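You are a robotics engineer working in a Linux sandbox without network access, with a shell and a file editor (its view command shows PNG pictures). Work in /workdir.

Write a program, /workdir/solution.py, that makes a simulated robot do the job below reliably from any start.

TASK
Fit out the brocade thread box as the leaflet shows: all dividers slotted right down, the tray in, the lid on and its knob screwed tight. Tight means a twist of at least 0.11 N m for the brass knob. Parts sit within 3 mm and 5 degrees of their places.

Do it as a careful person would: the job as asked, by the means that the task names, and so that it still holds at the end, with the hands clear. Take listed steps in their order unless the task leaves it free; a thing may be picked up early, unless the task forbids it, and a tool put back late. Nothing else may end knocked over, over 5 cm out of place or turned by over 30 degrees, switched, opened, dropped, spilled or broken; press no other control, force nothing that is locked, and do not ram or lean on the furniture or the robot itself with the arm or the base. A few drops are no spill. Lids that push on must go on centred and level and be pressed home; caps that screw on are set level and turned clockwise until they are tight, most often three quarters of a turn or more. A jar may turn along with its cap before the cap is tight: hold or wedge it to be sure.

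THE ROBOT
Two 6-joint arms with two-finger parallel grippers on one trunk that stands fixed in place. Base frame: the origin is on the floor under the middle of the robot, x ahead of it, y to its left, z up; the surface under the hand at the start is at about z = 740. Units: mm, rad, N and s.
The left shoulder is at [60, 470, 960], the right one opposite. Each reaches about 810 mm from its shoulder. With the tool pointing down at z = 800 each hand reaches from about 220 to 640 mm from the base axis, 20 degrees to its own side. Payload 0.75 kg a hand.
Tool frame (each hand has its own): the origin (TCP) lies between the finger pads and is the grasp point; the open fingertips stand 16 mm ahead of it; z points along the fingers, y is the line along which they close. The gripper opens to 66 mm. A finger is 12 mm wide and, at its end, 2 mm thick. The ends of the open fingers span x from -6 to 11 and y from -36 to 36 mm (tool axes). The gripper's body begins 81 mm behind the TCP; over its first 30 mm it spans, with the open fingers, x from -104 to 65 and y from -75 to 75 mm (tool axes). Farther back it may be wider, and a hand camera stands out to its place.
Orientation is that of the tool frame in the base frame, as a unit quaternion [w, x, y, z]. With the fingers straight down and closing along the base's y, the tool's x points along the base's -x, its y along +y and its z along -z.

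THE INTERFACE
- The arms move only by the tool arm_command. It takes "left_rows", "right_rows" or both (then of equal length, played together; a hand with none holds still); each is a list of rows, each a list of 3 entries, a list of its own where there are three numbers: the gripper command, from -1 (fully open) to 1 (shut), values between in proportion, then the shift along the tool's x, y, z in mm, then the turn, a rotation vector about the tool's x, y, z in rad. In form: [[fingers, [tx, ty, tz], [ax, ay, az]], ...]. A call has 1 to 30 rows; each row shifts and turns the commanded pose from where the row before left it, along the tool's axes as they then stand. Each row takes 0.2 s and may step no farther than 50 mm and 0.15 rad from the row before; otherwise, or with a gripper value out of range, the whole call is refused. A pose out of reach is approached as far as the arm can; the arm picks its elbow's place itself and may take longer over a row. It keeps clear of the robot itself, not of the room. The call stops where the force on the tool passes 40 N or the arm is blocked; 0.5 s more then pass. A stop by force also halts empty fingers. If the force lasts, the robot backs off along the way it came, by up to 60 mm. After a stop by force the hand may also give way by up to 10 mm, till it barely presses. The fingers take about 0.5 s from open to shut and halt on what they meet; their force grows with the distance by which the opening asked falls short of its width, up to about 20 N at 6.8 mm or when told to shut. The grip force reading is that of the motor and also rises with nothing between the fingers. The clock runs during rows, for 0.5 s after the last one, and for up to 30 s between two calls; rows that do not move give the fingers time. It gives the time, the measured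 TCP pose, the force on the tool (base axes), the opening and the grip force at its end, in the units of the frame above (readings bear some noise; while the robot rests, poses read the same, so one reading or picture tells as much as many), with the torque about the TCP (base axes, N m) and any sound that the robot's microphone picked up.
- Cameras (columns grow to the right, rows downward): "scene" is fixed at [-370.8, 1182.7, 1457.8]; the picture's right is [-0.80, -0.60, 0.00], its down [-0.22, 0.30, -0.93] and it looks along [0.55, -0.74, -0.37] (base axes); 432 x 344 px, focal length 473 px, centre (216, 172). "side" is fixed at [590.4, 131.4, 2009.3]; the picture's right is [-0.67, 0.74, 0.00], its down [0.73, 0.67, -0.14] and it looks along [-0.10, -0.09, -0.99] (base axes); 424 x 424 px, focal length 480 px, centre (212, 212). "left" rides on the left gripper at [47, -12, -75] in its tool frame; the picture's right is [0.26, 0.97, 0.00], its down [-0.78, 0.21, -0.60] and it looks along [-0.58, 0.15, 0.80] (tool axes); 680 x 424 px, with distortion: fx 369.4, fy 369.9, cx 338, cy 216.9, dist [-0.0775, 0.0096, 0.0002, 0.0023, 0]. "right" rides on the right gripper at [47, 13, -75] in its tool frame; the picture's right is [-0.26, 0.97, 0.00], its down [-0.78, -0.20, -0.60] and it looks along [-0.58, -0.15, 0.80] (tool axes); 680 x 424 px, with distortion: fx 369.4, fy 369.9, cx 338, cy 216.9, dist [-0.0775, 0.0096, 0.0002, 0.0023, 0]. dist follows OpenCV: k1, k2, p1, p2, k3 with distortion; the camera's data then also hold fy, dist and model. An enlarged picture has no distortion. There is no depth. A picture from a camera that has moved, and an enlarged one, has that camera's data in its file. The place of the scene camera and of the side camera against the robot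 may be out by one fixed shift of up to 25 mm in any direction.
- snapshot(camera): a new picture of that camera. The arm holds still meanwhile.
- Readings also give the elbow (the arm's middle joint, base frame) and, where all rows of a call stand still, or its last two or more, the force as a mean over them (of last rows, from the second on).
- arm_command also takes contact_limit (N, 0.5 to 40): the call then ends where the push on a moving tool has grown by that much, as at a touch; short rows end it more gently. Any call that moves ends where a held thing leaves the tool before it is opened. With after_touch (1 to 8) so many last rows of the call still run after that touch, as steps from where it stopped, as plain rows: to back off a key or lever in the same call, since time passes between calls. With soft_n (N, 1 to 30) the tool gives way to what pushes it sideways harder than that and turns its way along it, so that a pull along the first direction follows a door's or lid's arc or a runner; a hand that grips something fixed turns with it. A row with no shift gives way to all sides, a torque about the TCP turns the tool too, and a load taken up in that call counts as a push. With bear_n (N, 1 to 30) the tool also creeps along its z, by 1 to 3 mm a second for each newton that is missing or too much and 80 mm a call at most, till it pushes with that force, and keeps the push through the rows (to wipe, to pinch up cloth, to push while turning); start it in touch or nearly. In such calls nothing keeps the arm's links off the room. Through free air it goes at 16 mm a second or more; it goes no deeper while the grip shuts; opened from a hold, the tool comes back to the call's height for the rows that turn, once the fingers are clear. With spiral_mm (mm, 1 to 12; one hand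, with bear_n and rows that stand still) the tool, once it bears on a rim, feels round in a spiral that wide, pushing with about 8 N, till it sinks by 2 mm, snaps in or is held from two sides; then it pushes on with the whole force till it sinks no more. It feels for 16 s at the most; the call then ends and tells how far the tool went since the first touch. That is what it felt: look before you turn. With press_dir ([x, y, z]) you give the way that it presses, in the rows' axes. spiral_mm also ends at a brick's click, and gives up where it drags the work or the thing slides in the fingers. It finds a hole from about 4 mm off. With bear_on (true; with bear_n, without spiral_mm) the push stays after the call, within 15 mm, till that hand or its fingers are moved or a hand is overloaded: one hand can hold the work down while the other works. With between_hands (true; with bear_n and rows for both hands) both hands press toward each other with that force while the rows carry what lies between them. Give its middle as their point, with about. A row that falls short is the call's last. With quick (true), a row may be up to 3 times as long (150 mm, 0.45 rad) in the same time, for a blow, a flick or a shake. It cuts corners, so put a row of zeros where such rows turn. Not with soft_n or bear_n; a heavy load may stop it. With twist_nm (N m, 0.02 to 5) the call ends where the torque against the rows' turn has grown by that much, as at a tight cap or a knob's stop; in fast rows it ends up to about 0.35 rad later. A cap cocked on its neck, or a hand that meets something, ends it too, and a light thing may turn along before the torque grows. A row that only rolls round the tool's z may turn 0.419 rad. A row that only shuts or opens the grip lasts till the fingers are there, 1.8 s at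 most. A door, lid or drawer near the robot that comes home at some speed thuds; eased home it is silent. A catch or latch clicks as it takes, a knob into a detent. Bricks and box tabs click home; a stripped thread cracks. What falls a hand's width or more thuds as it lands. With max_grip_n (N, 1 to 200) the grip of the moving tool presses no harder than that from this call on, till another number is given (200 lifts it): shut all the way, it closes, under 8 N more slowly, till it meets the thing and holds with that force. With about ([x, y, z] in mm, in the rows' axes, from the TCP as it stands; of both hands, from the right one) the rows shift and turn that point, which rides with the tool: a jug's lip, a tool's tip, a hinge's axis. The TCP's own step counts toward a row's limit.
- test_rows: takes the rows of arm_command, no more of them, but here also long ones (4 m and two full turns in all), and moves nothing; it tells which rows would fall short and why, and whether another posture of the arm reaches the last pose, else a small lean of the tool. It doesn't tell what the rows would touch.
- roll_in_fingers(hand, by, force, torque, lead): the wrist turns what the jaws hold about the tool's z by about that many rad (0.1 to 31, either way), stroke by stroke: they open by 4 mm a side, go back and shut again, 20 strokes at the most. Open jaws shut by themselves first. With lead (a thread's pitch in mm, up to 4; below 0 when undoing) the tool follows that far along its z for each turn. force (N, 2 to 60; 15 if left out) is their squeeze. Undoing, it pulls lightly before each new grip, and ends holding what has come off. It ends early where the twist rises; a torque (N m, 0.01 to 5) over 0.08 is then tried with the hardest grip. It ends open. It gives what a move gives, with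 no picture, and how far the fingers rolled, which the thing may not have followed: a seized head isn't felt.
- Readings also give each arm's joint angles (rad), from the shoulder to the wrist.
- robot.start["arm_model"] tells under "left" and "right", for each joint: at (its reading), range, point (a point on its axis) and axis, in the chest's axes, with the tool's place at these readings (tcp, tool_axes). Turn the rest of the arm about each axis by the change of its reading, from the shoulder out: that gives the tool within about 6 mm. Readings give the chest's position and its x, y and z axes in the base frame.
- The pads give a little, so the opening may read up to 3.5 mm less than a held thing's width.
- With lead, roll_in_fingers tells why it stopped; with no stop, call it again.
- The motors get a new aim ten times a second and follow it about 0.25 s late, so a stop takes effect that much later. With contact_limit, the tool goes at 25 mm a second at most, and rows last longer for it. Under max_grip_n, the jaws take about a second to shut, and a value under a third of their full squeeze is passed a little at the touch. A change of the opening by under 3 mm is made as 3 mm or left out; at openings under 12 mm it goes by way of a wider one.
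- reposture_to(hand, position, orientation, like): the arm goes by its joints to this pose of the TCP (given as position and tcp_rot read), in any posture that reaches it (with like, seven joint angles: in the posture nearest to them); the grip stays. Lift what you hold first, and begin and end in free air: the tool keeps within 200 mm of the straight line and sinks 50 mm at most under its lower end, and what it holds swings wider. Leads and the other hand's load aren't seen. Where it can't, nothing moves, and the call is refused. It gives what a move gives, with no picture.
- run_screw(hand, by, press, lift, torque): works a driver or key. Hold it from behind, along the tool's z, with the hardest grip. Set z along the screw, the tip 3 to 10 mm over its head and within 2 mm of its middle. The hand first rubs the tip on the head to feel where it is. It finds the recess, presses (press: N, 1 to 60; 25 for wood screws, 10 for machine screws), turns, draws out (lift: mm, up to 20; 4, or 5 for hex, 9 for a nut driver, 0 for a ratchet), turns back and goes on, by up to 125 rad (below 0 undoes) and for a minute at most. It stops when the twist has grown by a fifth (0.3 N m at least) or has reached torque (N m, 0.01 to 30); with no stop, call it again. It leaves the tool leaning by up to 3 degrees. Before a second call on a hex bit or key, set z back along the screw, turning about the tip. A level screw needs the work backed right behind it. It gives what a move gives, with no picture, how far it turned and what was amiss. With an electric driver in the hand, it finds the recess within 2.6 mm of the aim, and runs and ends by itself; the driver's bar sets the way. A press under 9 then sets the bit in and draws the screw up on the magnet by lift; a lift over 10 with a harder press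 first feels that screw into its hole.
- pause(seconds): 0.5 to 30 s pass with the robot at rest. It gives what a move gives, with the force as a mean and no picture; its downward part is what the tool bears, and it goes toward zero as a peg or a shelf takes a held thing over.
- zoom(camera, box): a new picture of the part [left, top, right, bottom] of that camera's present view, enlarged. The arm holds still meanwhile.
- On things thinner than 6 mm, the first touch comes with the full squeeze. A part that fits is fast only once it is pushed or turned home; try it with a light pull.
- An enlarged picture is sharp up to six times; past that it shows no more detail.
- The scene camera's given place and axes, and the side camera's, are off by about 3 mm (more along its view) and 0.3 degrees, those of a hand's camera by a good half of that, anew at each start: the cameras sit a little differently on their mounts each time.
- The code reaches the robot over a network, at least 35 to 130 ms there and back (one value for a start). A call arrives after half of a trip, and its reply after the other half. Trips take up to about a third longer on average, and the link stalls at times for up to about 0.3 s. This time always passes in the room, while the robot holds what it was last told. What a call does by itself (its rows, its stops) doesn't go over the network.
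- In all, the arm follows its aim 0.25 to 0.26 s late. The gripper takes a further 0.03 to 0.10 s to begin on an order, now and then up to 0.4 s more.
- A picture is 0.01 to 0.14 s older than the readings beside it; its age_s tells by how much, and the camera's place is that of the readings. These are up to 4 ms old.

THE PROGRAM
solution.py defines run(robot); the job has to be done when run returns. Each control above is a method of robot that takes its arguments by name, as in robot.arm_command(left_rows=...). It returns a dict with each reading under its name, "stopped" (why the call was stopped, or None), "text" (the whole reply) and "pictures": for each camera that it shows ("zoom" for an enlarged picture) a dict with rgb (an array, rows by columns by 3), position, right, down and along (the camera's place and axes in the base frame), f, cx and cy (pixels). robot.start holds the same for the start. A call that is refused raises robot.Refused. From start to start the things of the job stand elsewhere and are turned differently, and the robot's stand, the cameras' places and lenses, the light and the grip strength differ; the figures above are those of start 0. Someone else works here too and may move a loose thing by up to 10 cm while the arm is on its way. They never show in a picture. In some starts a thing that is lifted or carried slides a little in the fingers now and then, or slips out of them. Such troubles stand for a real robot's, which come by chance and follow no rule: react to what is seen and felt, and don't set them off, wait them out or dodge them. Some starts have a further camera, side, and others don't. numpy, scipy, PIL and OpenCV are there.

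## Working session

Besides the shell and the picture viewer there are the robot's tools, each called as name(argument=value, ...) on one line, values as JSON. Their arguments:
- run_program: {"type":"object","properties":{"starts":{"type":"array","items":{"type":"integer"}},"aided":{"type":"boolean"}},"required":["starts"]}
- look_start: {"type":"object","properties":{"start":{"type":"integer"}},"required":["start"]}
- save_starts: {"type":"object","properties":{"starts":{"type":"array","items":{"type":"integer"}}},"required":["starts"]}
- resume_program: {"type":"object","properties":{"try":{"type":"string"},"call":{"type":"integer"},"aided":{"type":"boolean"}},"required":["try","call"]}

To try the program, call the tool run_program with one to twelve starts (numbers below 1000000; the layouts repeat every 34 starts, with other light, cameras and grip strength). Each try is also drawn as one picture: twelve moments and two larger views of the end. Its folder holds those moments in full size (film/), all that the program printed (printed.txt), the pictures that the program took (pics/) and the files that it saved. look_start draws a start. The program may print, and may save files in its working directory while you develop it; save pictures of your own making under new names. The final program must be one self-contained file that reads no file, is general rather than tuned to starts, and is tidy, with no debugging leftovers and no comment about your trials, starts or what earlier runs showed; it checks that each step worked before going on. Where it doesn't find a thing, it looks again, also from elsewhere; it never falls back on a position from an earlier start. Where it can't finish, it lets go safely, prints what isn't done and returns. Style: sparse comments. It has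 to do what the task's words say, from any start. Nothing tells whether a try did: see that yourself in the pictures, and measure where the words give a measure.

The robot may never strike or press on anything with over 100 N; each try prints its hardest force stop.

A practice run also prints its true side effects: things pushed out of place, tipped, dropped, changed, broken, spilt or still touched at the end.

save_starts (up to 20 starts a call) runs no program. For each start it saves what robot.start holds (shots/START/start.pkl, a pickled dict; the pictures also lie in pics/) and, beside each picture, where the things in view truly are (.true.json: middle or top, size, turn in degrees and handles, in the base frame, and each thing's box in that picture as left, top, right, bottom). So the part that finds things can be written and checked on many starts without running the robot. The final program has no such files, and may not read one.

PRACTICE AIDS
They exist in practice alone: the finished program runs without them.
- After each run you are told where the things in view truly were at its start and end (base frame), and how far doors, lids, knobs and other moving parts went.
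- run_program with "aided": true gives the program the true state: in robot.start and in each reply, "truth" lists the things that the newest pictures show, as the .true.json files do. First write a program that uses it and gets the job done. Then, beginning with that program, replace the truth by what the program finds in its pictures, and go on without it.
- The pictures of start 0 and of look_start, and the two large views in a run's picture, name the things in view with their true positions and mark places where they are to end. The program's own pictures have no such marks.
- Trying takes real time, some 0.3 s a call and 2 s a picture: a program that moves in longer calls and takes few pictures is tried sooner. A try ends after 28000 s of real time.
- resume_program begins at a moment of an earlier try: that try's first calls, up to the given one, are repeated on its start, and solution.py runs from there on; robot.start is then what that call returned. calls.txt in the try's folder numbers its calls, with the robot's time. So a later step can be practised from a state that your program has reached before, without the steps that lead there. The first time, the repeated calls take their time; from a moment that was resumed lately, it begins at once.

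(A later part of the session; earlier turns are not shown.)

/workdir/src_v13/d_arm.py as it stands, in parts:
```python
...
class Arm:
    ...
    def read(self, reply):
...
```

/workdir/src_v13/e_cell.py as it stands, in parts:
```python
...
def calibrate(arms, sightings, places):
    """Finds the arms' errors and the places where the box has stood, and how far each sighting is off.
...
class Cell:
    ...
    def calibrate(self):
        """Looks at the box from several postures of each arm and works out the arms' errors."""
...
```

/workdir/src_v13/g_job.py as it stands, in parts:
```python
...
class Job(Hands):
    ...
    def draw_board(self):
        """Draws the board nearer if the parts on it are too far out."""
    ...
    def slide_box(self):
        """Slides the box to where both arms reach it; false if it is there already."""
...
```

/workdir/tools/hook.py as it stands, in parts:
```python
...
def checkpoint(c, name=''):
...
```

```bash
cd /workdir && cat src/g_job.py; cat exp.py tail.py
```

```text
# ---------------------------------------------------------------- the job

# The near end of the rack's outer rail, by which the board is drawn, and the radius at which its friction acts.
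STUB, DRAG_RADIUS = np.array([RAILS_AT[0], -156., 3.]), 235.
# The room that the hands need between the box and other things.
ROOM = {'long': 22., 'cross': 22., 'low': 22., 'tray': 12., 'lid': 12., 'knob': 38., 'rack': 10.}


class Job(Hands):
    """Brings the work within reach and fits the parts."""

    def __init__(self, robot):
        super().__init__(robot)
        self.parts, self.drawn = [], []

    def base_of(self, part):
        return {'low': self.tray, 'knob': self.lid}.get(part.kind, self.box)

    def seats_in_box(self, part):
        """The poses that a part may have in the finished box."""
        base, seat = self.base_of(part), SEATS[part.kind][self.of_kind(part.kind).index(part)]
        return turns_of(part.kind, seat if base is self.box else SEATS[base.kind][0] @ seat)

    def efforts(self, kind, starts, ends, upright=False):
        """What it costs to take a part from a start to one of the ends, by [start,] arm, end and grasp."""
        grasps, costs = grasps_of(kind, upright)
        return np.stack([costs + arm.strain(starts[..., None, None, :, :] @ grasps, 30)
                         + arm.strain(ends[..., None, :, :] @ grasps, HOLDS[kind][4]) for arm in self.arms], -3)

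    def at_stud(self, part):
        return np.linalg.norm((part.p - self.lid.p)[:2]) < 9

    def barred(self, part, upright=False):
        """For each grasp, infinite if the hand would meet another thing on its way there, else zero."""
        _, depth, width, _, _ = HOLDS[part.hold]
        points = np.vstack([apply(t.T, t.shape.points) for t in self.things if t is not part and t.carrier is not part
                            and not (part.hold in DIVIDERS and t.kind in (*DIVIDERS, 'rack') and not t.done)])
        if not self.at_stud(part):
            points = np.vstack([points, apply(self.lid.T, (LID[2] + STUD) * UP)])
        points = points[np.linalg.norm(points - part.p, axis=1) < 260]
        return np.array([np.inf if clashes(T, width + 14, points) or clashes(raised(T, depth + 40), OPEN, points) else 0
                         for T in part.T @ grasps_of(part.hold, upright)[0]])

    def choose(self, part, ends, upright=False):
        """The best arm, grasp and end for taking a part to one of the ends, or None."""
        costs = self.efforts(part.hold, part.T, ends, upright) + self.barred(part, upright)
        grasps = grasps_of(part.hold, upright)[0]
        for index in np.argsort(costs, axis=None)[:np.isfinite(costs).sum()]:
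            a, end, g = np.unravel_index(index, costs.shape)
            arm, T, U = self.arms[a], part.T @ grasps[g], ends[end] @ grasps[g]
            if arm.can(T, U, *[arm.drawn_in(raised(V, 130)) for V in (T, U)]):
                log('=====', part.kind, arm.name, 'cost %.1f' % costs[a, end, g], 'lean %.0f' % (180 - tilt_of(grasps[g])))  #dev
                return arm, grasps[g], end
        return None

    def board_path(self, shift):
        """The poses that the rack goes through when its stub is drawn by that shift."""
        path, n = [self.rack.T], int(np.linalg.norm(shift) / 40) + 1
        for _ in range(n):
            stub = apply(path[-1], STUB)
            r = stub - apply(path[-1], np.r_[BOARD.mean(0), STUB[2]])
            turn = np.cross(r, shift / n) / (DRAG_RADIUS ** 2 + r @ r)
            path.append(pose(shift / n) @ about(stub, turn) @ path[-1])
        return path

    def pick_cost(self, M):
        """How ill the parts would lie for the arms after a displacement M."""
        total = 0
        for part in self.parts:
            grasps, costs = grasps_of(part.hold)
            total += min((costs + arm.strain(M @ part.T @ grasps, 30)).min() for arm in self.arms)
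        return total

    def draw_board(self):
        """Draws the board nearer if the parts on it are too far out."""
        home, shifts = self.rack.T, grid((-160, -40), (-15, 101), 20)
        paths = [(np.linalg.norm(shift) / 4 + 25, self.board_path(shift)) for shift in shifts]
        paths.sort(key=lambda o: o[0] + self.pick_cost(o[1][-1] @ inv(home)))
        options = []
        for cost, path in [(0, [home])] + paths:
            self.rack.put(path[-1])
            if np.isfinite(self.pick_cost(np.eye(4))):
                options.append((cost + self.box_places()[0][0], path))
            if sum(np.isfinite(o[0]) for o in options) > 4:
                break
        self.rack.put(home)
        cost, path = min(options, key=lambda o: o[0], default=(0, [home]))
        log('draw', cost, [round(o[0]) for o in options if np.isfinite(o[0])], show(path[-1] @ inv(path[0])), apply(path[-1], STUB) - apply(path[0], STUB))  #dev
        if len(path) > 1:
            self.drawn = path
            self.move_board(path[1:])
            on_board = self.box.rel
            self.locate(self.box)
            self.rack.put(self.box.T @ inv(on_board))
            self.box.rel = on_board

    def move_board(self, path):
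        grasp = pinch(STUB, np.pi / 2, 0)
        arm = self.nearer(self.rack.p)
        self.park(arm.mate)
        view = self.survey(arm, apply(self.rack.T, (0, -80, 0)), 0, 330)
        found = self.measure(view, self.rack, (3., 1.), (1., .3))
        if found.good(.45, 40):
            grasp = inv(self.rack.T) @ self.grounded(view, self.rack, found.T) @ grasp
        self.drag(arm, self.rack, grasp, RAIL[0], path)

    def locate(self, thing):
        """Measures a standing thing that has been moved."""
        view = self.survey(self.nearer(thing.p), thing.p, 0, 400)
        found = self.measure(view, thing, (8., 4.), tries=4)
        if found.good(*SEARCH[thing.kind][3:5]):
            thing.put(self.grounded(view, thing, found.T))
        else:
            self.find(thing, [view])

    def fitting_costs(self, places):
        """What it costs to fit all parts with the box at each of these places."""
        total = np.zeros(len(places))
        for part in self.parts:
            open_ = np.isfinite(total)
            ends, upright = places[open_, None] @ self.seats_in_box(part), part is self.knob
            costs = self.efforts(part.kind, part.T, ends, upright).min((1, 2, 3))
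            if part is self.knob:
                grasps = grasps_of('knob', True)[0]
                costs = np.min([costs] + [arm.strain(ends[:, :1] @ grasps, 30).min(1) + 30 for arm in self.arms], 0)
            total[open_] += costs
        return total

    def box_places(self):
        """The places that the box can be slid to, with their costs, best first; None stands for where it is."""
        box = self.box
        options = [(self.fitting_costs(box.T[None])[0], None)]
        shifts = grid((-260, -200), (30, 200), 12)
        shifts = shifts[self.inside(box.p + shifts) > 45]
        for turn in np.radians([-24, -12, 0, 12, 24]):
            free, knob_free = np.ones((2, len(shifts)), bool)
            for share in (.25, .5, .75, 1):
                ghost = Thing('box', box.T @ turned((0, 0, 0), turn * share))
                for thing in self.things:
                    if thing is not box:
                        mask = knob_free if thing is self.knob else free
                        mask &= gap(ghost, thing, share * shifts) > (ROOM[thing.kind] if share == 1 else 6)
            places = shifted(ghost.T, shifts[free])
            costs = self.fitting_costs(places) + 20 + 20 * ~knob_free[free] + np.linalg.norm(shifts[free], axis=1) / 25
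            options += zip(costs + abs(turn) * 12 + np.maximum(70 - self.inside(places[:, :3, 3]), 0) / 4, places)
        return sorted(options, key=lambda o: o[0])

    def wall_hold(self, to):
        """The best arm and grasp on a wall for sliding the box to that pose, or None."""
        way, options = unit(offset(self.box.T, to)[:3]), []
        for yaw, side, shift, lean in product(np.arange(4) * np.pi / 2, (1, -1), (0, -20, -40), (10, 22, 34)):
            along, out = rot([0, 0, yaw]).T[:2]
            point = side * out * (BOX - WALL) / 2 + shift * along + (BOX[2] - 18) * UP
            grasp = pinch(point, yaw, lean)
            for arm in self.arms:
                cost = arm.strain(np.array([self.box.T, to]) @ grasp, 26).sum() + abs(np.cross(point, way)[2]) + lean / 2
                options += [(cost, arm, grasp)] if np.isfinite(cost) else []
        options.sort(key=lambda o: o[0])
        return next(((arm, grasp) for _, arm, grasp in options if arm.can(self.box.T @ grasp, to @ grasp)), None)

    def slide_box(self):
        """Slides the box to where both arms reach it; false if it is there already."""
        for cost, to in self.box_places():
            log('box place', cost, None if to is None else show(to))  #dev
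            if not np.isfinite(cost):
                raise Trouble('there is no place for the box from which all parts are within reach')
            if to is None:
                return False
            if self.wall_hold(to):
                break
        knob, ghosts = self.knob, [Thing('box', between(self.box.T, to, s)) for s in np.linspace(0, 1, 7)]
        for hops in range(4):
            clear = min(gap(ghost, knob) for ghost in ghosts) > 5 and gap(ghosts[-1], knob) > ROOM['knob'] - 8
            handy = np.isfinite(self.efforts('knob', knob.T, to @ self.seats_in_box(knob), True)).any()
            if clear and (handy or hops > 1):
                arm, grasp = self.wall_hold(to)
                self.park(arm.mate)
                self.drag(arm, self.box, grasp, WALL, [to])
                self.locate(self.box)
                return True
            self.retry(knob, lambda: self.set_aside(knob, ghosts))
        raise Trouble('the knob stays in the way of the box')

    def set_aside(self, part, boxes):
        """Moves a part to a spot clear of the boxes from which it can be fitted to the last, or toward such a spot."""
        spots = grid((200, -600), (820, 560), 15, self.floor)
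        spots = spots[self.inside(spots) > (27 if part is self.knob else 45)]
        others = [t for t in self.things if t is not part and not t.done] + [self.rest]
        seats, upright = boxes[-1].T @ self.seats_in_box(part), part is self.knob
        fittings = seats[:, None] @ grasps_of(part.kind, upright)[0]
        fitters = [arm for arm in self.arms if np.isfinite(arm.strain(fittings, 30)).any()]
        options, barred, (grasps, leans) = [], self.barred(part), grasps_of(part.hold)
        for turn in np.arange(8) * np.pi / 4:
            ghost = Thing(part.kind, turned((0, 0, 0), turn))
            room = np.min([gap(ghost, t, spots) - (25 if t is self.box else 0) for t in others], 0)
            free, places, room = spots[room > 12], shifted(ghost.T, spots[room > 12]), room[room > 12]
            later = self.efforts(part.kind, places, seats, upright).min((1, 2, 3))
            margin = np.min([gap(ghost, box, free) for box in boxes] + [gap(ghost, boxes[-1], free) - 25], 0)
            later[margin < 15] = np.inf
            later += np.maximum(40 - margin, 0) / 2
            for arm in fitters:
                leeway = gap(ghost, self.box, free + 90 * unit((arm.shoulder - free) * [1, 1, 0]))
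                relay = 60 + (leans + arm.strain(places[:, None] @ grasps, 30)).min(1)
                later = np.where(leeway > 45, np.minimum(later, relay), later)
            costs = (self.efforts(part.hold, part.T, places) + barred).min((0, 2)) + later
            options += zip(costs + np.maximum(40 - room, 0) / 2, places)
        for cost, T in sorted(options, key=lambda o: o[0])[:40]:
            way = np.isfinite(cost) and self.choose(part, T[None])
            if way:
                log('aside', cost, show(T))  #dev
                self.park(way[0].mate)
                self.take(way[0], part, way[1])
                self.set_down(way[0], part, T)
                return True
        raise Trouble(f'the {part.kind} is out of reach')

    def retry(self, part, attempt):
        """Repeats an attempt till it works, and looks for the part again whenever it was lost."""
        for _ in range(12 if part is self.knob else 6):
            try:
                if attempt():
                    return
            except Lost as lost:
                log('LOST', lost)  #dev
                print(f'Looking for the {part.kind} again: {lost}.')
                self.recover(part)
        raise Trouble(f'the {part.kind} could not be fitted')

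    def recover(self, part):
        if part.carrier is not self.rack:
            part.attach(self.rack)
        for arm in self.arms:
            if arm.T[2, 3] < CLEAR - 20:
                arm.grip(HOLDS[part.hold][2] + 14)
                self.leave(arm)
            arm.width = OPEN
        if part.kind in DIVIDERS:
            part.hold = part.kind
            self.find_fallen(part)
        elif part is self.knob:
            self.find_knob()
        else:
            part.resting = True
            self.find(part)

    def take_lying(self, arm, card, grasp):
        """Lifts a lying divider by its edges and takes it back from the other hand by that grasp.

        If the fingers have no room beside it, it is only pushed clear, and the result is false."""
        card.hold, lying = card.kind + BY_EDGES, card.T
        grasps, costs = grasps_of(card.hold)
        costs = costs + arm.strain(lying @ grasps, 30) + np.where((lying @ grasps)[:, 2, 2] < -.75, 0, np.inf)
        for shift in sorted(grid((-28, -28), (29, 29), 7), key=np.linalg.norm):
            card.put(pose(shift) @ lying)
            free = costs + self.barred(card)
            if np.isfinite(free).any():
                break
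        else:
            raise Trouble(f'a fallen {card.kind} divider cannot be reached')
        card.put(lying)
        log('lying', shift, free.min(), grasps[free.argmin()][:3, 3])  #dev
        self.park(arm.mate)
        if shift.any():
            self.push(arm, card, shift + 4 * unit(shift), lying @ grasps[costs.argmin()])
            self.recover(card)
            return False
        self.take(arm, card, grasps[free.argmin()])
        self.hand_over(card, end_grasp(card.kind))
        self.hand_over(card, grasp)
        return True

    def right_knob(self, knob):
        """Turns a toppled knob to its next resting state and sets it on the lid, or only moves it to where that can be done."""
        tilt = KNOB_RESTS[knob.hold]
        spots = [apply(self.lid.T, (x, y, LID[2])) for x, y in product((-62, -40, 0, 40, 62), (-36, 0, 36)) if x or y]
        places = np.array([turned(p, yaw) for p, yaw in product(spots, np.arange(12) * np.pi / 6)])
        turn = toppled(max(tilt - LEANS[0] + LEANS[1], 0)) @ inv(toppled(tilt))
        ends, then = places @ turn, 'sideways knob' if tilt > 90 else 'knob'
        way = self.choose(knob, ends, True)
        if way is None:
            costs = self.efforts(knob.hold, places, places[:, None] @ turn, True).min((1, 2, 3))
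            ends, then = places[costs < costs.min() + 10], knob.hold
            way = self.choose(knob, ends)
        if way is None:
            return self.set_aside(knob, [self.box])
        arm, grasp, i = way
        self.park(arm.mate)
        self.take(arm, knob, grasp)
        change = toppled(tilt) @ inv(toppled(KNOB_RESTS[then]))
        knob.hold, knob.rel = then, knob.rel @ change
        self.set_down(arm, knob, ends[i] @ change)

    def fit_knob(self, knob):
        if KNOB_RESTS[knob.hold]:
            self.right_knob(knob)
            if not self.knob_near(knob.p):
                raise Lost('the knob has rolled away')
            return False
        lid, seats = self.lid, turns_of('knob', SEATS['knob'][0])
        way = self.choose(knob, lid.T @ seats, True)
        if way is None:
            return not self.set_aside(knob, [self.box])
        arm, grasp, i = way
        self.park(arm.mate)
        if not self.at_stud(knob):
            self.take(arm, knob, grasp)
        self.approach(arm, lid.T @ raised(seats[i], 45) @ grasp)
        self.screw_on(arm, knob, lid, seats[i])
        knob.done = True
        return True

    def fit_part(self, part):
        if part is self.knob:
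            return self.fit_knob(part)
        base = self.base_of(part)
        taken = [t.p for t in self.of_kind(part.kind) if t.done and t is not part]
        free = [s for s in SEATS[part.kind] if all(np.linalg.norm(apply(base.T, s[:3, 3]) - p) > 15 for p in taken)]
        # The seats farthest from the watching hand come first, so that no divider hides the next.
        watcher = self.nearer(part.p).mate.shoulder
        seats = turns_of(part.kind, max(free, key=lambda s: np.linalg.norm(apply(base.T, s[:3, 3]) - watcher)))
        lying = part.kind in DIVIDERS and part.T[2, 2] < .85
        way = self.choose(Thing(part.kind, level(part.T)) if lying else part, base.T @ seats)
        if way is None:
            if part is not self.tray:
                raise Trouble(f'the {part.kind} is out of reach')
            return not self.set_aside(part, [self.box])
        arm, grasp, i = way
        if lying and not self.take_lying(arm, part, grasp):
            return False
        self.watch(arm.mate)
        if not lying:
            self.take(arm, part, grasp)
        place = {'tray': self.lower_in, 'lid': self.put_lid}.get(part.kind, self.slot_in)
        try:
            place(arm, part, base, seats[i])
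        except Slipped:
            if np.linalg.norm((part.p - apply(base.T, seats[i][:3, 3]))[:2]) > 15:
                raise
            self.let_go(arm, part, base, seats[i])
            self.leave(arm)
        part.done = self.lid_seated() if part is self.lid else self.seated(arm, part, seats[i])
        return part.done

    def seated(self, arm, part, seat):
        """Looks whether a divider or the tray is right down: with the other hand's camera and, in doubt, with its own."""
        near, wide = spread([1, 1, 3], [1, 1, 2]), spread([3, 3, 12], [7, 7, 3])
        for eye, own in ((arm.mate, near), (arm, near), (arm, wide)):
            if eye is arm:
                self.survey(arm, self.box.p, 0, 330)
            part.rel = seat
            seen = self.sight(eye, part.carrier, part, own)
            miss = apply(inv(seat) @ part.rel, part.shape.corners) - part.shape.corners
            log('SEATED?', part.kind, seen, miss.min(0), miss.max(0))  #dev
            if seen and (miss < 3.5).all() and (miss > [-3.5, -3.5, -6]).all():
                part.rel = seat
                return True
            if seen and eye is arm:
                return False
        raise Lost(f'the {part.kind} is not in its seat')

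    def lid_seated(self):
        """Looks from both sides whether all corners of the lid are down."""
        box, lid = self.box, self.lid
        if lid.carrier is not box:
            return False
        seat = min(turns_of('lid', SEATS['lid'][0]), key=lambda s: abs(wrap(yaw_of(s) - yaw_of(lid.rel))))
        seen, places = [], []
        for eye in sorted(self.arms, key=lambda arm: arm is not self.watched):
            self.park(eye.mate)
            self.watch(eye, 50, 18)
            lid.rel = seat
            if self.sight(eye, box, lid, spread([1, 1, 3], [1.5, 1.5, .5])):
                seen.append(lid.rel)
            places.append(level(box.T, BOX[2]))
        box.put(between(*places, .5))
        if not seen:
            raise Lost('the lid is not on the box')
        heights = [(apply(T, lid.shape.corners) - apply(seat, lid.shape.corners))[:, 2].max() for T in seen]
        log('LID?', np.round(heights, 1), show(places[0]), show(places[1]))  #dev
        lid.done = np.mean(heights) < 4.3
        lid.rel = seat if lid.done else between(seen[0], seen[-1], .5)
        return lid.done

    def work(self):
        self.look_around()
        self.parts = [t for kind in SEATS for t in self.of_kind(kind)]
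        checkpoint(self, 'looked')  #dev
        self.arrange()

    def arrange(self):
        self.draw_board()
        for _ in range(3):
            if not self.slide_box():
                break
        if np.linalg.norm(self.box.p - self.places[0][:3, 3]) > 60:
            self.calibrate()
        self.finish()

    def finish(self):
        for part in self.parts:
            if not part.done:
                checkpoint(self, part.kind)  #dev
                self.retry(part, lambda: self.fit_part(part))
        self.lid.hold, self.lid.done = 'lid by knob', False
        self.retry(self.lid, lambda: self.lid_seated() or self.fit_part(self.lid))
        checkpoint(self, 'end')  #dev

    def free_hand(self, arm):
        for part in self.things:
            if part.carrier is arm and arm.load:
                self.set_down(arm, part, part.origin)
        if arm.T[2, 3] < CLEAR - 20:
            arm.grip(min(arm.opening + 11, OPEN))
            self.leave(arm)

    def tidy_up(self):
        """Lets go of everything, pushes the board back and takes the hands away."""
        steps = [(self.free_hand, arm) for arm in self.arms]
        if self.drawn:
            steps.append((self.move_board, self.drawn[-2::-1]))
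        for step, argument in steps + [(self.park, arm) for arm in self.arms]:
            try:
                step(argument)
            except Exception as trouble:
                log('TIDY', trouble)  #dev
                print('While tidying up:', trouble)


def run(robot):
    job = Job(robot)
    try:
        job.work()
    except Exception as trouble:
        log(_tb.format_exc())  #dev
        print('Stopped:', trouble)
    job.tidy_up()
    leans(job, 'tidied')  #dev
    left = [part.kind for part in job.parts if not part.done] if job.parts else list(SEATS)
    print('Not fitted: ' + ', '.join(left) if left else 'All parts are fitted and the knob is tight.')
main = run
def run(robot):
    try: main(Spy(robot))
    except Exception as e:
        log(_tb.format_exc()); print('EXC',repr(e))
```

```bash
cd /workdir && python3 - <<'E'
p='src/g_job.py'
s=open(p).read()
a="""        checkpoint(self, 'looked')  #dev
        self.arrange()

    def arrange(self):
        self.draw_board()
        for _ in range(3):
            if not self.slide_box():
                break
        if np.linalg.norm(self.box.p - self.places[0][:3, 3]) > 60:
            self.calibrate()
        self.finish()

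    def finish(self):
"""
b="""        checkpoint(self, 'looked')  #dev
        self.arrange()
        self.fit_all()

    def arrange(self):
        self.draw_board()
        for _ in range(3):
            if not self.slide_box():
                break
        if np.linalg.norm(self.box.p - self.places[0][:3, 3]) > 60:
            self.calibrate()

    def fit_all(self):
"""
assert a in s
open(p,'w').write(s.replace(a,b))
E
grep -n "finish\|arrange" exp*.py tools/*.py | head -30; ./mk.sh exp.py; cat tools/leanstat.py
```

```text
exp_fin.py:4:    try: c.finish()
exp_kdrop.py:37:    c.finish()
exp_low.py:14:    try: c.finish()
exp_right.py:6:    c.finish()
exp_slip.py:6:        c.recover(c.knob); c.finish()
tools/mock.py:16:    return '<'.join([f.function for f in inspect.stack(0)[2:12] if f.function not in ('clash','measure','arm_command','rows','follow','glide','settle','bring','<lambda>','retry','finish','arrange','<module>','one','fit_part')][:3])
import glob, re, sys
for f in sorted(glob.glob('runs/*/log.txt')):
    if f[5:8] < sys.argv[1]: continue
    L = open(f).read().split('\n')
    ls = {m.group(1): m.group(2) for l in L for m in [re.search(r'LEANS (\w+) (\[.*?\] \[.*?\])', l)] if m}
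    if 'caught' not in ls or 'end' not in ls: continue
    i = max(i for i, l in enumerate(L) if 'LEANS caught' in l)
    def lid(l):
        m = re.search(r'fit v\d+ lid .*true \[(.*?)\] \S+ (\S+)', l); return m and (m.group(1), m.group(2))
    before = [lid(l) for l in L[:i] if lid(l)][-1]; after = [lid(l) for l in L[i:] if lid(l)][0]
    snug = [' '.join(l.split()[5:]) for l in L[i:] if 'stroke True' in l]
    print(f[5:-8], ls['caught'], '->', ls['end'], before, after, [s[:30] for s in snug])
```

run_program(starts=[176,183,188,189,190,191,192,193,194,195,196,197], aided=true)

```text
start 176: the program ran to its end; ended at 1577 s after 765 calls; force stops 0; side effects: none; picture: runs/080_start176/film.png
truly, at the start (base frame, mm): low divider middle [415.0, 300.0, 757.0], turned -90.0 degrees; cross divider middle [455.0, 300.0, 766.0], turned -90.0 degrees; low divider middle [495.0, 300.0, 757.0], turned -90.0 degrees; cross divider middle [535.0, 300.0, 766.0], turned -90.0 degrees; long divider middle [575.0, 300.0, 766.0], turned -90.0 degrees; low divider middle [615.0, 300.0, 757.0], turned -90.0 degrees; cross divider middle [655.0, 300.0, 766.0], turned -90.0 degrees; long divider middle [695.0, 300.0, 766.0], turned -90.0 degrees; lift-out tray middle [457.0, -317.0, 759.0], turned 81.0 degrees; brocade lid middle [645.0, -220.0, 768.0], turned -92.0 degrees; brass knob middle [380.0, 1.0, 755.0], turned 113.0 degrees; brocade thread box middle [575.0, 40.0, 785.0], turned -90.0 degrees; cartonnage board middle [555.0, 40.0, 749.0], turned -90.0 degrees
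truly, at the end (base frame, mm): low divider middle [387.0, -46.0, 804.0], turned 157.0 degrees; cross divider middle [387.0, -46.0, 770.0], turned -23.0 degrees; low divider middle [406.0, -2.0, 804.0], turned -23.0 degrees; cross divider middle [406.0, -3.0, 770.0], turned -23.0 degrees; long divider middle [386.0, 6.0, 770.0], turned -113.0 degrees; low divider middle [424.0, 41.0, 804.0], turned -23.0 degrees; cross divider middle [424.0, 40.0, 770.0], turned -23.0 degrees; long divider middle [425.0, -11.0, 770.0], turned -113.0 degrees; lift-out tray middle [405.0, -2.0, 803.0], turned 67.0 degrees; brocade lid middle [406.0, -3.0, 828.0], turned -114.0 degrees; brass knob middle [406.0, -3.0, 838.0], turned -50.0 degrees
All parts are fitted and the knob is tight.

start 183: the program ran to its end; ended at 1513 s after 758 calls; force stops 0; side effects: none; picture: runs/080_start183/film.png
truly, at the start (base frame, mm): low divider middle [465.0, 300.0, 757.0], turned -90.0 degrees; cross divider middle [505.0, 300.0, 766.0], turned -90.0 degrees; low divider middle [545.0, 300.0, 757.0], turned -90.0 degrees; cross divider middle [585.0, 300.0, 766.0], turned -90.0 degrees; long divider middle [625.0, 300.0, 766.0], turned -90.0 degrees; low divider middle [665.0, 300.0, 757.0], turned -90.0 degrees; cross divider middle [705.0, 300.0, 766.0], turned -90.0 degrees; long divider middle [745.0, 300.0, 766.0], turned -90.0 degrees; lift-out tray middle [505.0, -284.0, 759.0], turned -113.0 degrees; brocade lid middle [695.0, -220.0, 768.0], turned -92.0 degrees; brass knob middle [425.0, 10.0, 755.0], turned -135.0 degrees; brocade thread box middle [625.0, 40.0, 785.0], turned -90.0 degrees; cartonnage board middle [605.0, 40.0, 749.0], turned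 -90.0 degrees
truly, at the end (base frame, mm): low divider middle [448.0, -55.0, 804.0], turned 157.0 degrees; cross divider middle [448.0, -56.0, 770.0], turned 158.0 degrees; low divider middle [466.0, -13.0, 805.0], turned -24.0 degrees; cross divider middle [466.0, -13.0, 770.0], turned -22.0 degrees; long divider middle [446.0, -5.0, 770.0], turned -113.0 degrees; low divider middle [484.0, 32.0, 804.0], turned -23.0 degrees; cross divider middle [484.0, 30.0, 770.0], turned -22.0 degrees; long divider middle [486.0, -21.0, 770.0], turned -113.0 degrees; lift-out tray middle [466.0, -12.0, 803.0], turned -113.0 degrees; brocade lid middle [466.0, -12.0, 828.0], turned -113.0 degrees; brass knob middle [466.0, -12.0, 838.0], turned 25.0 degrees
All parts are fitted and the knob is tight.

start 188: the program ran to its end; ended at 1503 s after 746 calls; force stops 0; side effects: none; picture: runs/080_start188/film.png
truly, at the start (base frame, mm): low divider middle [365.0, 300.0, 757.0], turned -90.0 degrees; cross divider middle [405.0, 300.0, 766.0], turned -90.0 degrees; low divider middle [445.0, 300.0, 757.0], turned -90.0 degrees; cross divider middle [485.0, 300.0, 766.0], turned -90.0 degrees; long divider middle [525.0, 300.0, 766.0], turned -90.0 degrees; low divider middle [565.0, 300.0, 757.0], turned -90.0 degrees; cross divider middle [605.0, 300.0, 766.0], turned -90.0 degrees; long divider middle [645.0, 300.0, 766.0], turned -90.0 degrees; lift-out tray middle [401.0, -206.0, 759.0], turned 76.0 degrees; brocade lid middle [595.0, -220.0, 768.0], turned -92.0 degrees; brass knob middle [358.0, -42.0, 755.0], turned -19.0 degrees; brocade thread box middle [525.0, 40.0, 785.0], turned -90.0 degrees; cartonnage board middle [505.0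, 40.0, 749.0], turned -90.0 degrees
truly, at the end (base frame, mm): low divider middle [376.0, -28.0, 804.0], turned 167.0 degrees; cross divider middle [376.0, -28.0, 770.0], turned 168.0 degrees; low divider middle [387.0, 18.0, 804.0], turned -13.0 degrees; cross divider middle [386.0, 18.0, 770.0], turned -12.0 degrees; long divider middle [365.0, 22.0, 770.0], turned -102.0 degrees; low divider middle [396.0, 64.0, 804.0], turned -12.0 degrees; cross divider middle [396.0, 64.0, 770.0], turned -12.0 degrees; long divider middle [407.0, 13.0, 770.0], turned -102.0 degrees; lift-out tray middle [386.0, 18.0, 803.0], turned 78.0 degrees; brocade lid middle [387.0, 17.0, 828.0], turned -102.0 degrees; brass knob middle [387.0, 17.0, 838.0], turned 150.0 degrees
All parts are fitted and the knob is tight.

start 189: the program ran to its end; ended at 418 s after 216 calls; force stops 0; side effects: none; picture: runs/080_start189/film.png
truly, at the start (base frame, mm): low divider middle [365.0, 300.0, 757.0], turned -90.0 degrees; cross divider middle [405.0, 300.0, 766.0], turned -90.0 degrees; low divider middle [445.0, 300.0, 757.0], turned -90.0 degrees; cross divider middle [485.0, 300.0, 766.0], turned -90.0 degrees; long divider middle [525.0, 300.0, 766.0], turned -90.0 degrees; low divider middle [565.0, 300.0, 757.0], turned -90.0 degrees; cross divider middle [605.0, 300.0, 766.0], turned -90.0 degrees; long divider middle [645.0, 300.0, 766.0], turned -90.0 degrees; lift-out tray middle [402.0, -247.0, 759.0], turned -11.0 degrees; brocade lid middle [595.0, -220.0, 768.0], turned -92.0 degrees; brass knob middle [363.0, -25.0, 755.0], turned -70.0 degrees; brocade thread box middle [525.0, 40.0, 785.0], turned -90.0 degrees; cartonnage board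 middle [505.0, 40.0, 749.0], turned -90.0 degrees
truly, at the end (base frame, mm): low divider middle [365.0, 300.0, 757.0], turned -90.0 degrees; cross divider middle [405.0, 300.0, 766.0], turned -90.0 degrees; low divider middle [445.0, 300.0, 757.0], turned -90.0 degrees; cross divider middle [485.0, 300.0, 766.0], turned -90.0 degrees; long divider middle [525.0, 300.0, 766.0], turned -90.0 degrees; low divider middle [565.0, 300.0, 757.0], turned -90.0 degrees; cross divider middle [605.0, 300.0, 766.0], turned -90.0 degrees; long divider middle [408.0, 11.0, 780.0], turned -113.0 degrees; lift-out tray middle [402.0, -247.0, 759.0], turned -10.0 degrees; brocade lid middle [595.0, -220.0, 768.0], turned -92.0 degrees; brass knob middle [580.0, 398.0, 755.0], turned -33.0 degrees
Stopped: the long is out of reach
Not fitted: long, long, cross, cross, cross, tray, low, low, low, lid, knob

start 190: the program ran to its end; ended at 1546 s after 747 calls; force stops 0; side effects: none; picture: runs/080_start190/film.png
truly, at the start (base frame, mm): low divider middle [415.0, 350.0, 757.0], turned -90.0 degrees; cross divider middle [455.0, 350.0, 766.0], turned -90.0 degrees; low divider middle [495.0, 350.0, 757.0], turned -90.0 degrees; cross divider middle [535.0, 350.0, 766.0], turned -90.0 degrees; long divider middle [575.0, 350.0, 766.0], turned -90.0 degrees; low divider middle [615.0, 350.0, 757.0], turned -90.0 degrees; cross divider middle [655.0, 350.0, 766.0], turned -90.0 degrees; long divider middle [695.0, 350.0, 766.0], turned -90.0 degrees; lift-out tray middle [465.0, -170.0, 759.0], turned -87.0 degrees; brocade lid middle [645.0, -170.0, 768.0], turned -92.0 degrees; brass knob middle [414.0, -1.0, 755.0], turned -144.0 degrees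; brocade thread box middle [575.0, 90.0, 785.0], turned -90.0 degrees; cartonnage board middle [555.0, 90.0, 749.0], turned -90.0 degrees
truly, at the end (base frame, mm): low divider middle [414.0, 17.0, 804.0], turned 155.0 degrees; cross divider middle [413.0, 16.0, 770.0], turned -24.0 degrees; low divider middle [434.0, 59.0, 805.0], turned -24.0 degrees; cross divider middle [432.0, 59.0, 770.0], turned -24.0 degrees; long divider middle [413.0, 67.0, 770.0], turned -114.0 degrees; low divider middle [453.0, 102.0, 804.0], turned -24.0 degrees; cross divider middle [451.0, 101.0, 770.0], turned -24.0 degrees; long divider middle [452.0, 50.0, 770.0], turned -114.0 degrees; lift-out tray middle [433.0, 59.0, 803.0], turned -114.0 degrees; brocade lid middle [433.0, 58.0, 828.0], turned -115.0 degrees; brass knob middle [433.0, 58.0, 838.0], turned 68.0 degrees
All parts are fitted and the knob is tight.

start 191: the program ran to its end; ended at 1474 s after 751 calls; force stops 0; side effects: none; picture: runs/080_start191/film.png
truly, at the start (base frame, mm): low divider middle [415.0, 200.0, 757.0], turned -90.0 degrees; cross divider middle [455.0, 200.0, 766.0], turned -90.0 degrees; low divider middle [495.0, 200.0, 757.0], turned -90.0 degrees; cross divider middle [535.0, 200.0, 766.0], turned -90.0 degrees; long divider middle [575.0, 200.0, 766.0], turned -90.0 degrees; low divider middle [615.0, 200.0, 757.0], turned -90.0 degrees; cross divider middle [655.0, 200.0, 766.0], turned -90.0 degrees; long divider middle [695.0, 200.0, 766.0], turned -90.0 degrees; lift-out tray middle [465.0, -320.0, 759.0], turned -87.0 degrees; brocade lid middle [645.0, -320.0, 768.0], turned -92.0 degrees; brass knob middle [392.0, -135.0, 755.0],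 turned 150.0 degrees; brocade thread box middle [575.0, -60.0, 785.0], turned -90.0 degrees; cartonnage board middle [555.0, -60.0, 749.0], turned -90.0 degrees
truly, at the end (base frame, mm): low divider middle [414.0, -38.0, 804.0], turned -23.0 degrees; cross divider middle [413.0, -37.0, 770.0], turned -23.0 degrees; low divider middle [432.0, 4.0, 804.0], turned -24.0 degrees; cross divider middle [431.0, 5.0, 770.0], turned -23.0 degrees; long divider middle [412.0, 14.0, 770.0], turned -113.0 degrees; low divider middle [451.0, 48.0, 804.0], turned -24.0 degrees; cross divider middle [450.0, 48.0, 770.0], turned -23.0 degrees; long divider middle [451.0, -3.0, 770.0], turned -113.0 degrees; lift-out tray middle [432.0, 5.0, 803.0], turned -113.0 degrees; brocade lid middle [432.0, 6.0, 828.0], turned -114.0 degrees; brass knob middle [432.0, 6.0, 838.0], turned -24.0 degrees
All parts are fitted and the knob is tight.

start 192: the program ran to its end; ended at 1614 s after 817 calls; force stops 0; side effects: none; picture: runs/080_start192/film.png
truly, at the start (base frame, mm): low divider middle [415.0, 300.0, 757.0], turned -90.0 degrees; cross divider middle [455.0, 300.0, 766.0], turned -90.0 degrees; low divider middle [495.0, 300.0, 757.0], turned -90.0 degrees; cross divider middle [535.0, 300.0, 766.0], turned -90.0 degrees; long divider middle [575.0, 300.0, 766.0], turned -90.0 degrees; low divider middle [615.0, 300.0, 757.0], turned -90.0 degrees; cross divider middle [655.0, 300.0, 766.0], turned -90.0 degrees; long divider middle [695.0, 300.0, 766.0], turned -90.0 degrees; lift-out tray middle [446.0, -261.0, 759.0], turned 99.0 degrees; brocade lid middle [645.0, -220.0, 768.0], turned -92.0 degrees; brass knob middle [408.0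, -35.0, 755.0], turned -90.0 degrees; brocade thread box middle [575.0, 40.0, 785.0], turned -90.0 degrees; cartonnage board middle [555.0, 40.0, 749.0], turned -90.0 degrees
truly, at the end (base frame, mm): low divider middle [392.0, -15.0, 804.0], turned -26.0 degrees; cross divider middle [390.0, -16.0, 770.0], turned -27.0 degrees; low divider middle [412.0, 26.0, 804.0], turned -26.0 degrees; cross divider middle [411.0, 26.0, 770.0], turned -26.0 degrees; long divider middle [391.0, 35.0, 770.0], turned -116.0 degrees; low divider middle [433.0, 68.0, 804.0], turned -26.0 degrees; cross divider middle [431.0, 68.0, 770.0], turned -26.0 degrees; long divider middle [430.0, 16.0, 770.0], turned -116.0 degrees; lift-out tray middle [412.0, 27.0, 803.0], turned 64.0 degrees; brocade lid middle [411.0, 26.0, 828.0], turned -117.0 degrees; brass knob middle [411.0, 26.0, 838.0], turned 137.0 degrees
All parts are fitted and the knob is tight.

start 193: the program ran to its end; ended at 1521 s after 750 calls; force stops 0; side effects: none; picture: runs/080_start193/film.png
truly, at the start (base frame, mm): low divider middle [315.0, 250.0, 757.0], turned -90.0 degrees; cross divider middle [355.0, 250.0, 766.0], turned -90.0 degrees; low divider middle [395.0, 250.0, 757.0], turned -90.0 degrees; cross divider middle [435.0, 250.0, 766.0], turned -90.0 degrees; long divider middle [475.0, 250.0, 766.0], turned -90.0 degrees; low divider middle [515.0, 250.0, 757.0], turned -90.0 degrees; cross divider middle [555.0, 250.0, 766.0], turned -90.0 degrees; long divider middle [595.0, 250.0, 766.0], turned -90.0 degrees; lift-out tray middle [333.0, -301.0, 759.0], turned -87.0 degrees; brocade lid middle [545.0, -270.0, 768.0], turned -92.0 degrees; brass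 knob middle [310.0, -74.0, 755.0], turned 2.0 degrees; brocade thread box middle [475.0, -10.0, 785.0], turned -90.0 degrees; cartonnage board middle [455.0, -10.0, 749.0], turned -90.0 degrees
truly, at the end (base frame, mm): low divider middle [316.0, -47.0, 804.0], turned -25.0 degrees; cross divider middle [316.0, -45.0, 770.0], turned -26.0 degrees; low divider middle [337.0, -3.0, 804.0], turned -25.0 degrees; cross divider middle [336.0, -3.0, 770.0], turned -26.0 degrees; long divider middle [317.0, 6.0, 770.0], turned -115.0 degrees; low divider middle [356.0, 39.0, 804.0], turned -26.0 degrees; cross divider middle [357.0, 40.0, 770.0], turned -26.0 degrees; long divider middle [356.0, -13.0, 770.0], turned -115.0 degrees; lift-out tray middle [336.0, -4.0, 803.0], turned 65.0 degrees; brocade lid middle [336.0, -3.0, 828.0], turned -116.0 degrees; brass knob middle [336.0, -3.0, 838.0], turned -131.0 degrees
All parts are fitted and the knob is tight.

start 194: the program ran to its end; ended at 1626 s after 791 calls; force stops 0; side effects: none; picture: runs/080_start194/film.png
truly, at the start (base frame, mm): low divider middle [365.0, 250.0, 757.0], turned -90.0 degrees; cross divider middle [405.0, 250.0, 766.0], turned -90.0 degrees; low divider middle [445.0, 250.0, 757.0], turned -90.0 degrees; cross divider middle [485.0, 250.0, 766.0], turned -90.0 degrees; long divider middle [525.0, 250.0, 766.0], turned -90.0 degrees; low divider middle [565.0, 250.0, 757.0], turned -90.0 degrees; cross divider middle [605.0, 250.0, 766.0], turned -90.0 degrees; long divider middle [645.0, 250.0, 766.0], turned -90.0 degrees; lift-out tray middle [415.0, -270.0, 759.0], turned -87.0 degrees; brocade lid middle [595.0, -270.0, 768.0], turned -92.0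 degrees; brass knob middle [355.0, -93.0, 755.0], turned 47.0 degrees; brocade thread box middle [525.0, -10.0, 785.0], turned -90.0 degrees; cartonnage board middle [505.0, -10.0, 749.0], turned -90.0 degrees
truly, at the end (base frame, mm): low divider middle [352.0, -47.0, 804.0], turned -26.0 degrees; cross divider middle [352.0, -47.0, 770.0], turned -26.0 degrees; low divider middle [372.0, -5.0, 804.0], turned -25.0 degrees; cross divider middle [372.0, -5.0, 770.0], turned -26.0 degrees; long divider middle [352.0, 4.0, 770.0], turned -115.0 degrees; low divider middle [392.0, 37.0, 804.0], turned -26.0 degrees; cross divider middle [392.0, 37.0, 770.0], turned -26.0 degrees; long divider middle [391.0, -15.0, 770.0], turned -115.0 degrees; lift-out tray middle [372.0, -5.0, 803.0], turned -115.0 degrees; brocade lid middle [372.0, -6.0, 828.0], turned -116.0 degrees; brass knob middle [372.0, -6.0, 838.0], turned 119.0 degrees
All parts are fitted and the knob is tight.

start 195: the program ran to its end; ended at 1707 s after 832 calls; force stops 0; side effects: none; picture: runs/080_start195/film.png
truly, at the start (base frame, mm): low divider middle [465.0, 300.0, 757.0], turned -90.0 degrees; cross divider middle [505.0, 300.0, 766.0], turned -90.0 degrees; low divider middle [545.0, 300.0, 757.0], turned -90.0 degrees; cross divider middle [585.0, 300.0, 766.0], turned -90.0 degrees; long divider middle [625.0, 300.0, 766.0], turned -90.0 degrees; low divider middle [665.0, 300.0, 757.0], turned -90.0 degrees; cross divider middle [705.0, 300.0, 766.0], turned -90.0 degrees; long divider middle [745.0, 300.0, 766.0], turned -90.0 degrees; lift-out tray middle [515.0, -220.0, 759.0], turned -87.0 degrees; brocade lid middle [695.0, -220.0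, 768.0], turned -92.0 degrees; brass knob middle [453.0, 25.0, 755.0], turned -99.0 degrees; brocade thread box middle [625.0, 40.0, 785.0], turned -90.0 degrees; cartonnage board middle [605.0, 40.0, 749.0], turned -90.0 degrees
truly, at the end (base frame, mm): low divider middle [469.0, -45.0, 804.0], turned 171.0 degrees; cross divider middle [469.0, -46.0, 770.0], turned 171.0 degrees; low divider middle [477.0, 1.0, 804.0], turned -10.0 degrees; cross divider middle [477.0, 1.0, 770.0], turned 171.0 degrees; long divider middle [456.0, 4.0, 770.0], turned -99.0 degrees; low divider middle [485.0, 48.0, 805.0], turned -9.0 degrees; cross divider middle [484.0, 47.0, 770.0], turned -9.0 degrees; long divider middle [498.0, -3.0, 770.0], turned -99.0 degrees; lift-out tray middle [477.0, 1.0, 803.0], turned -99.0 degrees; brocade lid middle [477.0, 1.0, 828.0], turned -100.0 degrees; brass knob middle [477.0, 1.0, 838.0], turned 157.0 degrees
Looking for the cross again: the cross is not where it was.
Looking for the cross again: the cross is not where it was.
All parts are fitted and the knob is tight.

start 196: the program ran to its end; ended at 1601 s after 805 calls; force stops 0; side effects: none; picture: runs/080_start196/film.png
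truly, at the start (base frame, mm): low divider middle [415.0, 300.0, 757.0], turned -90.0 degrees; cross divider middle [455.0, 300.0, 766.0], turned -90.0 degrees; low divider middle [495.0, 300.0, 757.0], turned -90.0 degrees; cross divider middle [535.0, 300.0, 766.0], turned -90.0 degrees; long divider middle [575.0, 300.0, 766.0], turned -90.0 degrees; low divider middle [615.0, 300.0, 757.0], turned -90.0 degrees; cross divider middle [655.0, 300.0, 766.0], turned -90.0 degrees; long divider middle [695.0, 300.0, 766.0], turned -90.0 degrees; lift-out tray middle [465.0, -220.0, 759.0], turned -87.0 degrees; brocade lid middle [645.0, -220.0, 768.0], turned -92.0 degrees; brass knob middle [378.0, -80.0, 755.0], turned 72.0 degrees; brocade thread box middle [575.0, 40.0, 785.0], turned -90.0 degrees; cartonnage board middle [555.0, 40.0, 749.0], turned -90.0 degrees
truly, at the end (base frame, mm): low divider middle [404.0, -34.0, 804.0], turned 152.0 degrees; cross divider middle [404.0, -34.0, 770.0], turned -27.0 degrees; low divider middle [425.0, 8.0, 804.0], turned -27.0 degrees; cross divider middle [425.0, 9.0, 770.0], turned -27.0 degrees; long divider middle [406.0, 18.0, 770.0], turned -117.0 degrees; low divider middle [446.0, 50.0, 804.0], turned -27.0 degrees; cross divider middle [447.0, 50.0, 770.0], turned -27.0 degrees; long divider middle [445.0, -1.0, 770.0], turned -117.0 degrees; lift-out tray middle [425.0, 8.0, 803.0], turned -117.0 degrees; brocade lid middle [426.0, 8.0, 828.0], turned -117.0 degrees; brass knob middle [426.0, 8.0, 838.0], turned -121.0 degrees
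Looking for the knob again: the fingers missed the knob.
All parts are fitted and the knob is tight.

start 197: the program ran to its end; ended at 1447 s after 724 calls; force stops 0; side effects: none; picture: runs/080_start197/film.png
truly, at the start (base frame, mm): low divider middle [315.0, 250.0, 757.0], turned -90.0 degrees; cross divider middle [355.0, 250.0, 766.0], turned -90.0 degrees; low divider middle [395.0, 250.0, 757.0], turned -90.0 degrees; cross divider middle [435.0, 250.0, 766.0], turned -90.0 degrees; long divider middle [475.0, 250.0, 766.0], turned -90.0 degrees; low divider middle [515.0, 250.0, 757.0], turned -90.0 degrees; cross divider middle [555.0, 250.0, 766.0], turned -90.0 degrees; long divider middle [595.0, 250.0, 766.0], turned -90.0 degrees; lift-out tray middle [365.0, -270.0, 759.0], turned -87.0 degrees; brocade lid middle [545.0, -270.0, 768.0], turned -92.0 degrees; brass knob middle [297.0, -133.0, 755.0], turned 142.0 degrees; brocade thread box middle [475.0, -10.0, 785.0], turned -90.0 degrees; cartonnage board middle [455.0, -10.0, 749.0], turned -90.0 degrees
truly, at the end (base frame, mm): low divider middle [324.0, -26.0, 804.0], turned -24.0 degrees; cross divider middle [323.0, -27.0, 770.0], turned -24.0 degrees; low divider middle [343.0, 16.0, 805.0], turned -24.0 degrees; cross divider middle [342.0, 17.0, 770.0], turned -24.0 degrees; long divider middle [322.0, 25.0, 770.0], turned -114.0 degrees; low divider middle [362.0, 60.0, 804.0], turned -24.0 degrees; cross divider middle [360.0, 59.0, 770.0], turned -24.0 degrees; long divider middle [361.0, 8.0, 770.0], turned -114.0 degrees; lift-out tray middle [343.0, 16.0, 803.0], turned -114.0 degrees; brocade lid middle [342.0, 17.0, 828.0], turned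 -113.0 degrees; brass knob middle [342.0, 17.0, 838.0], turned 16.0 degrees
All parts are fitted and the knob is tight.
```

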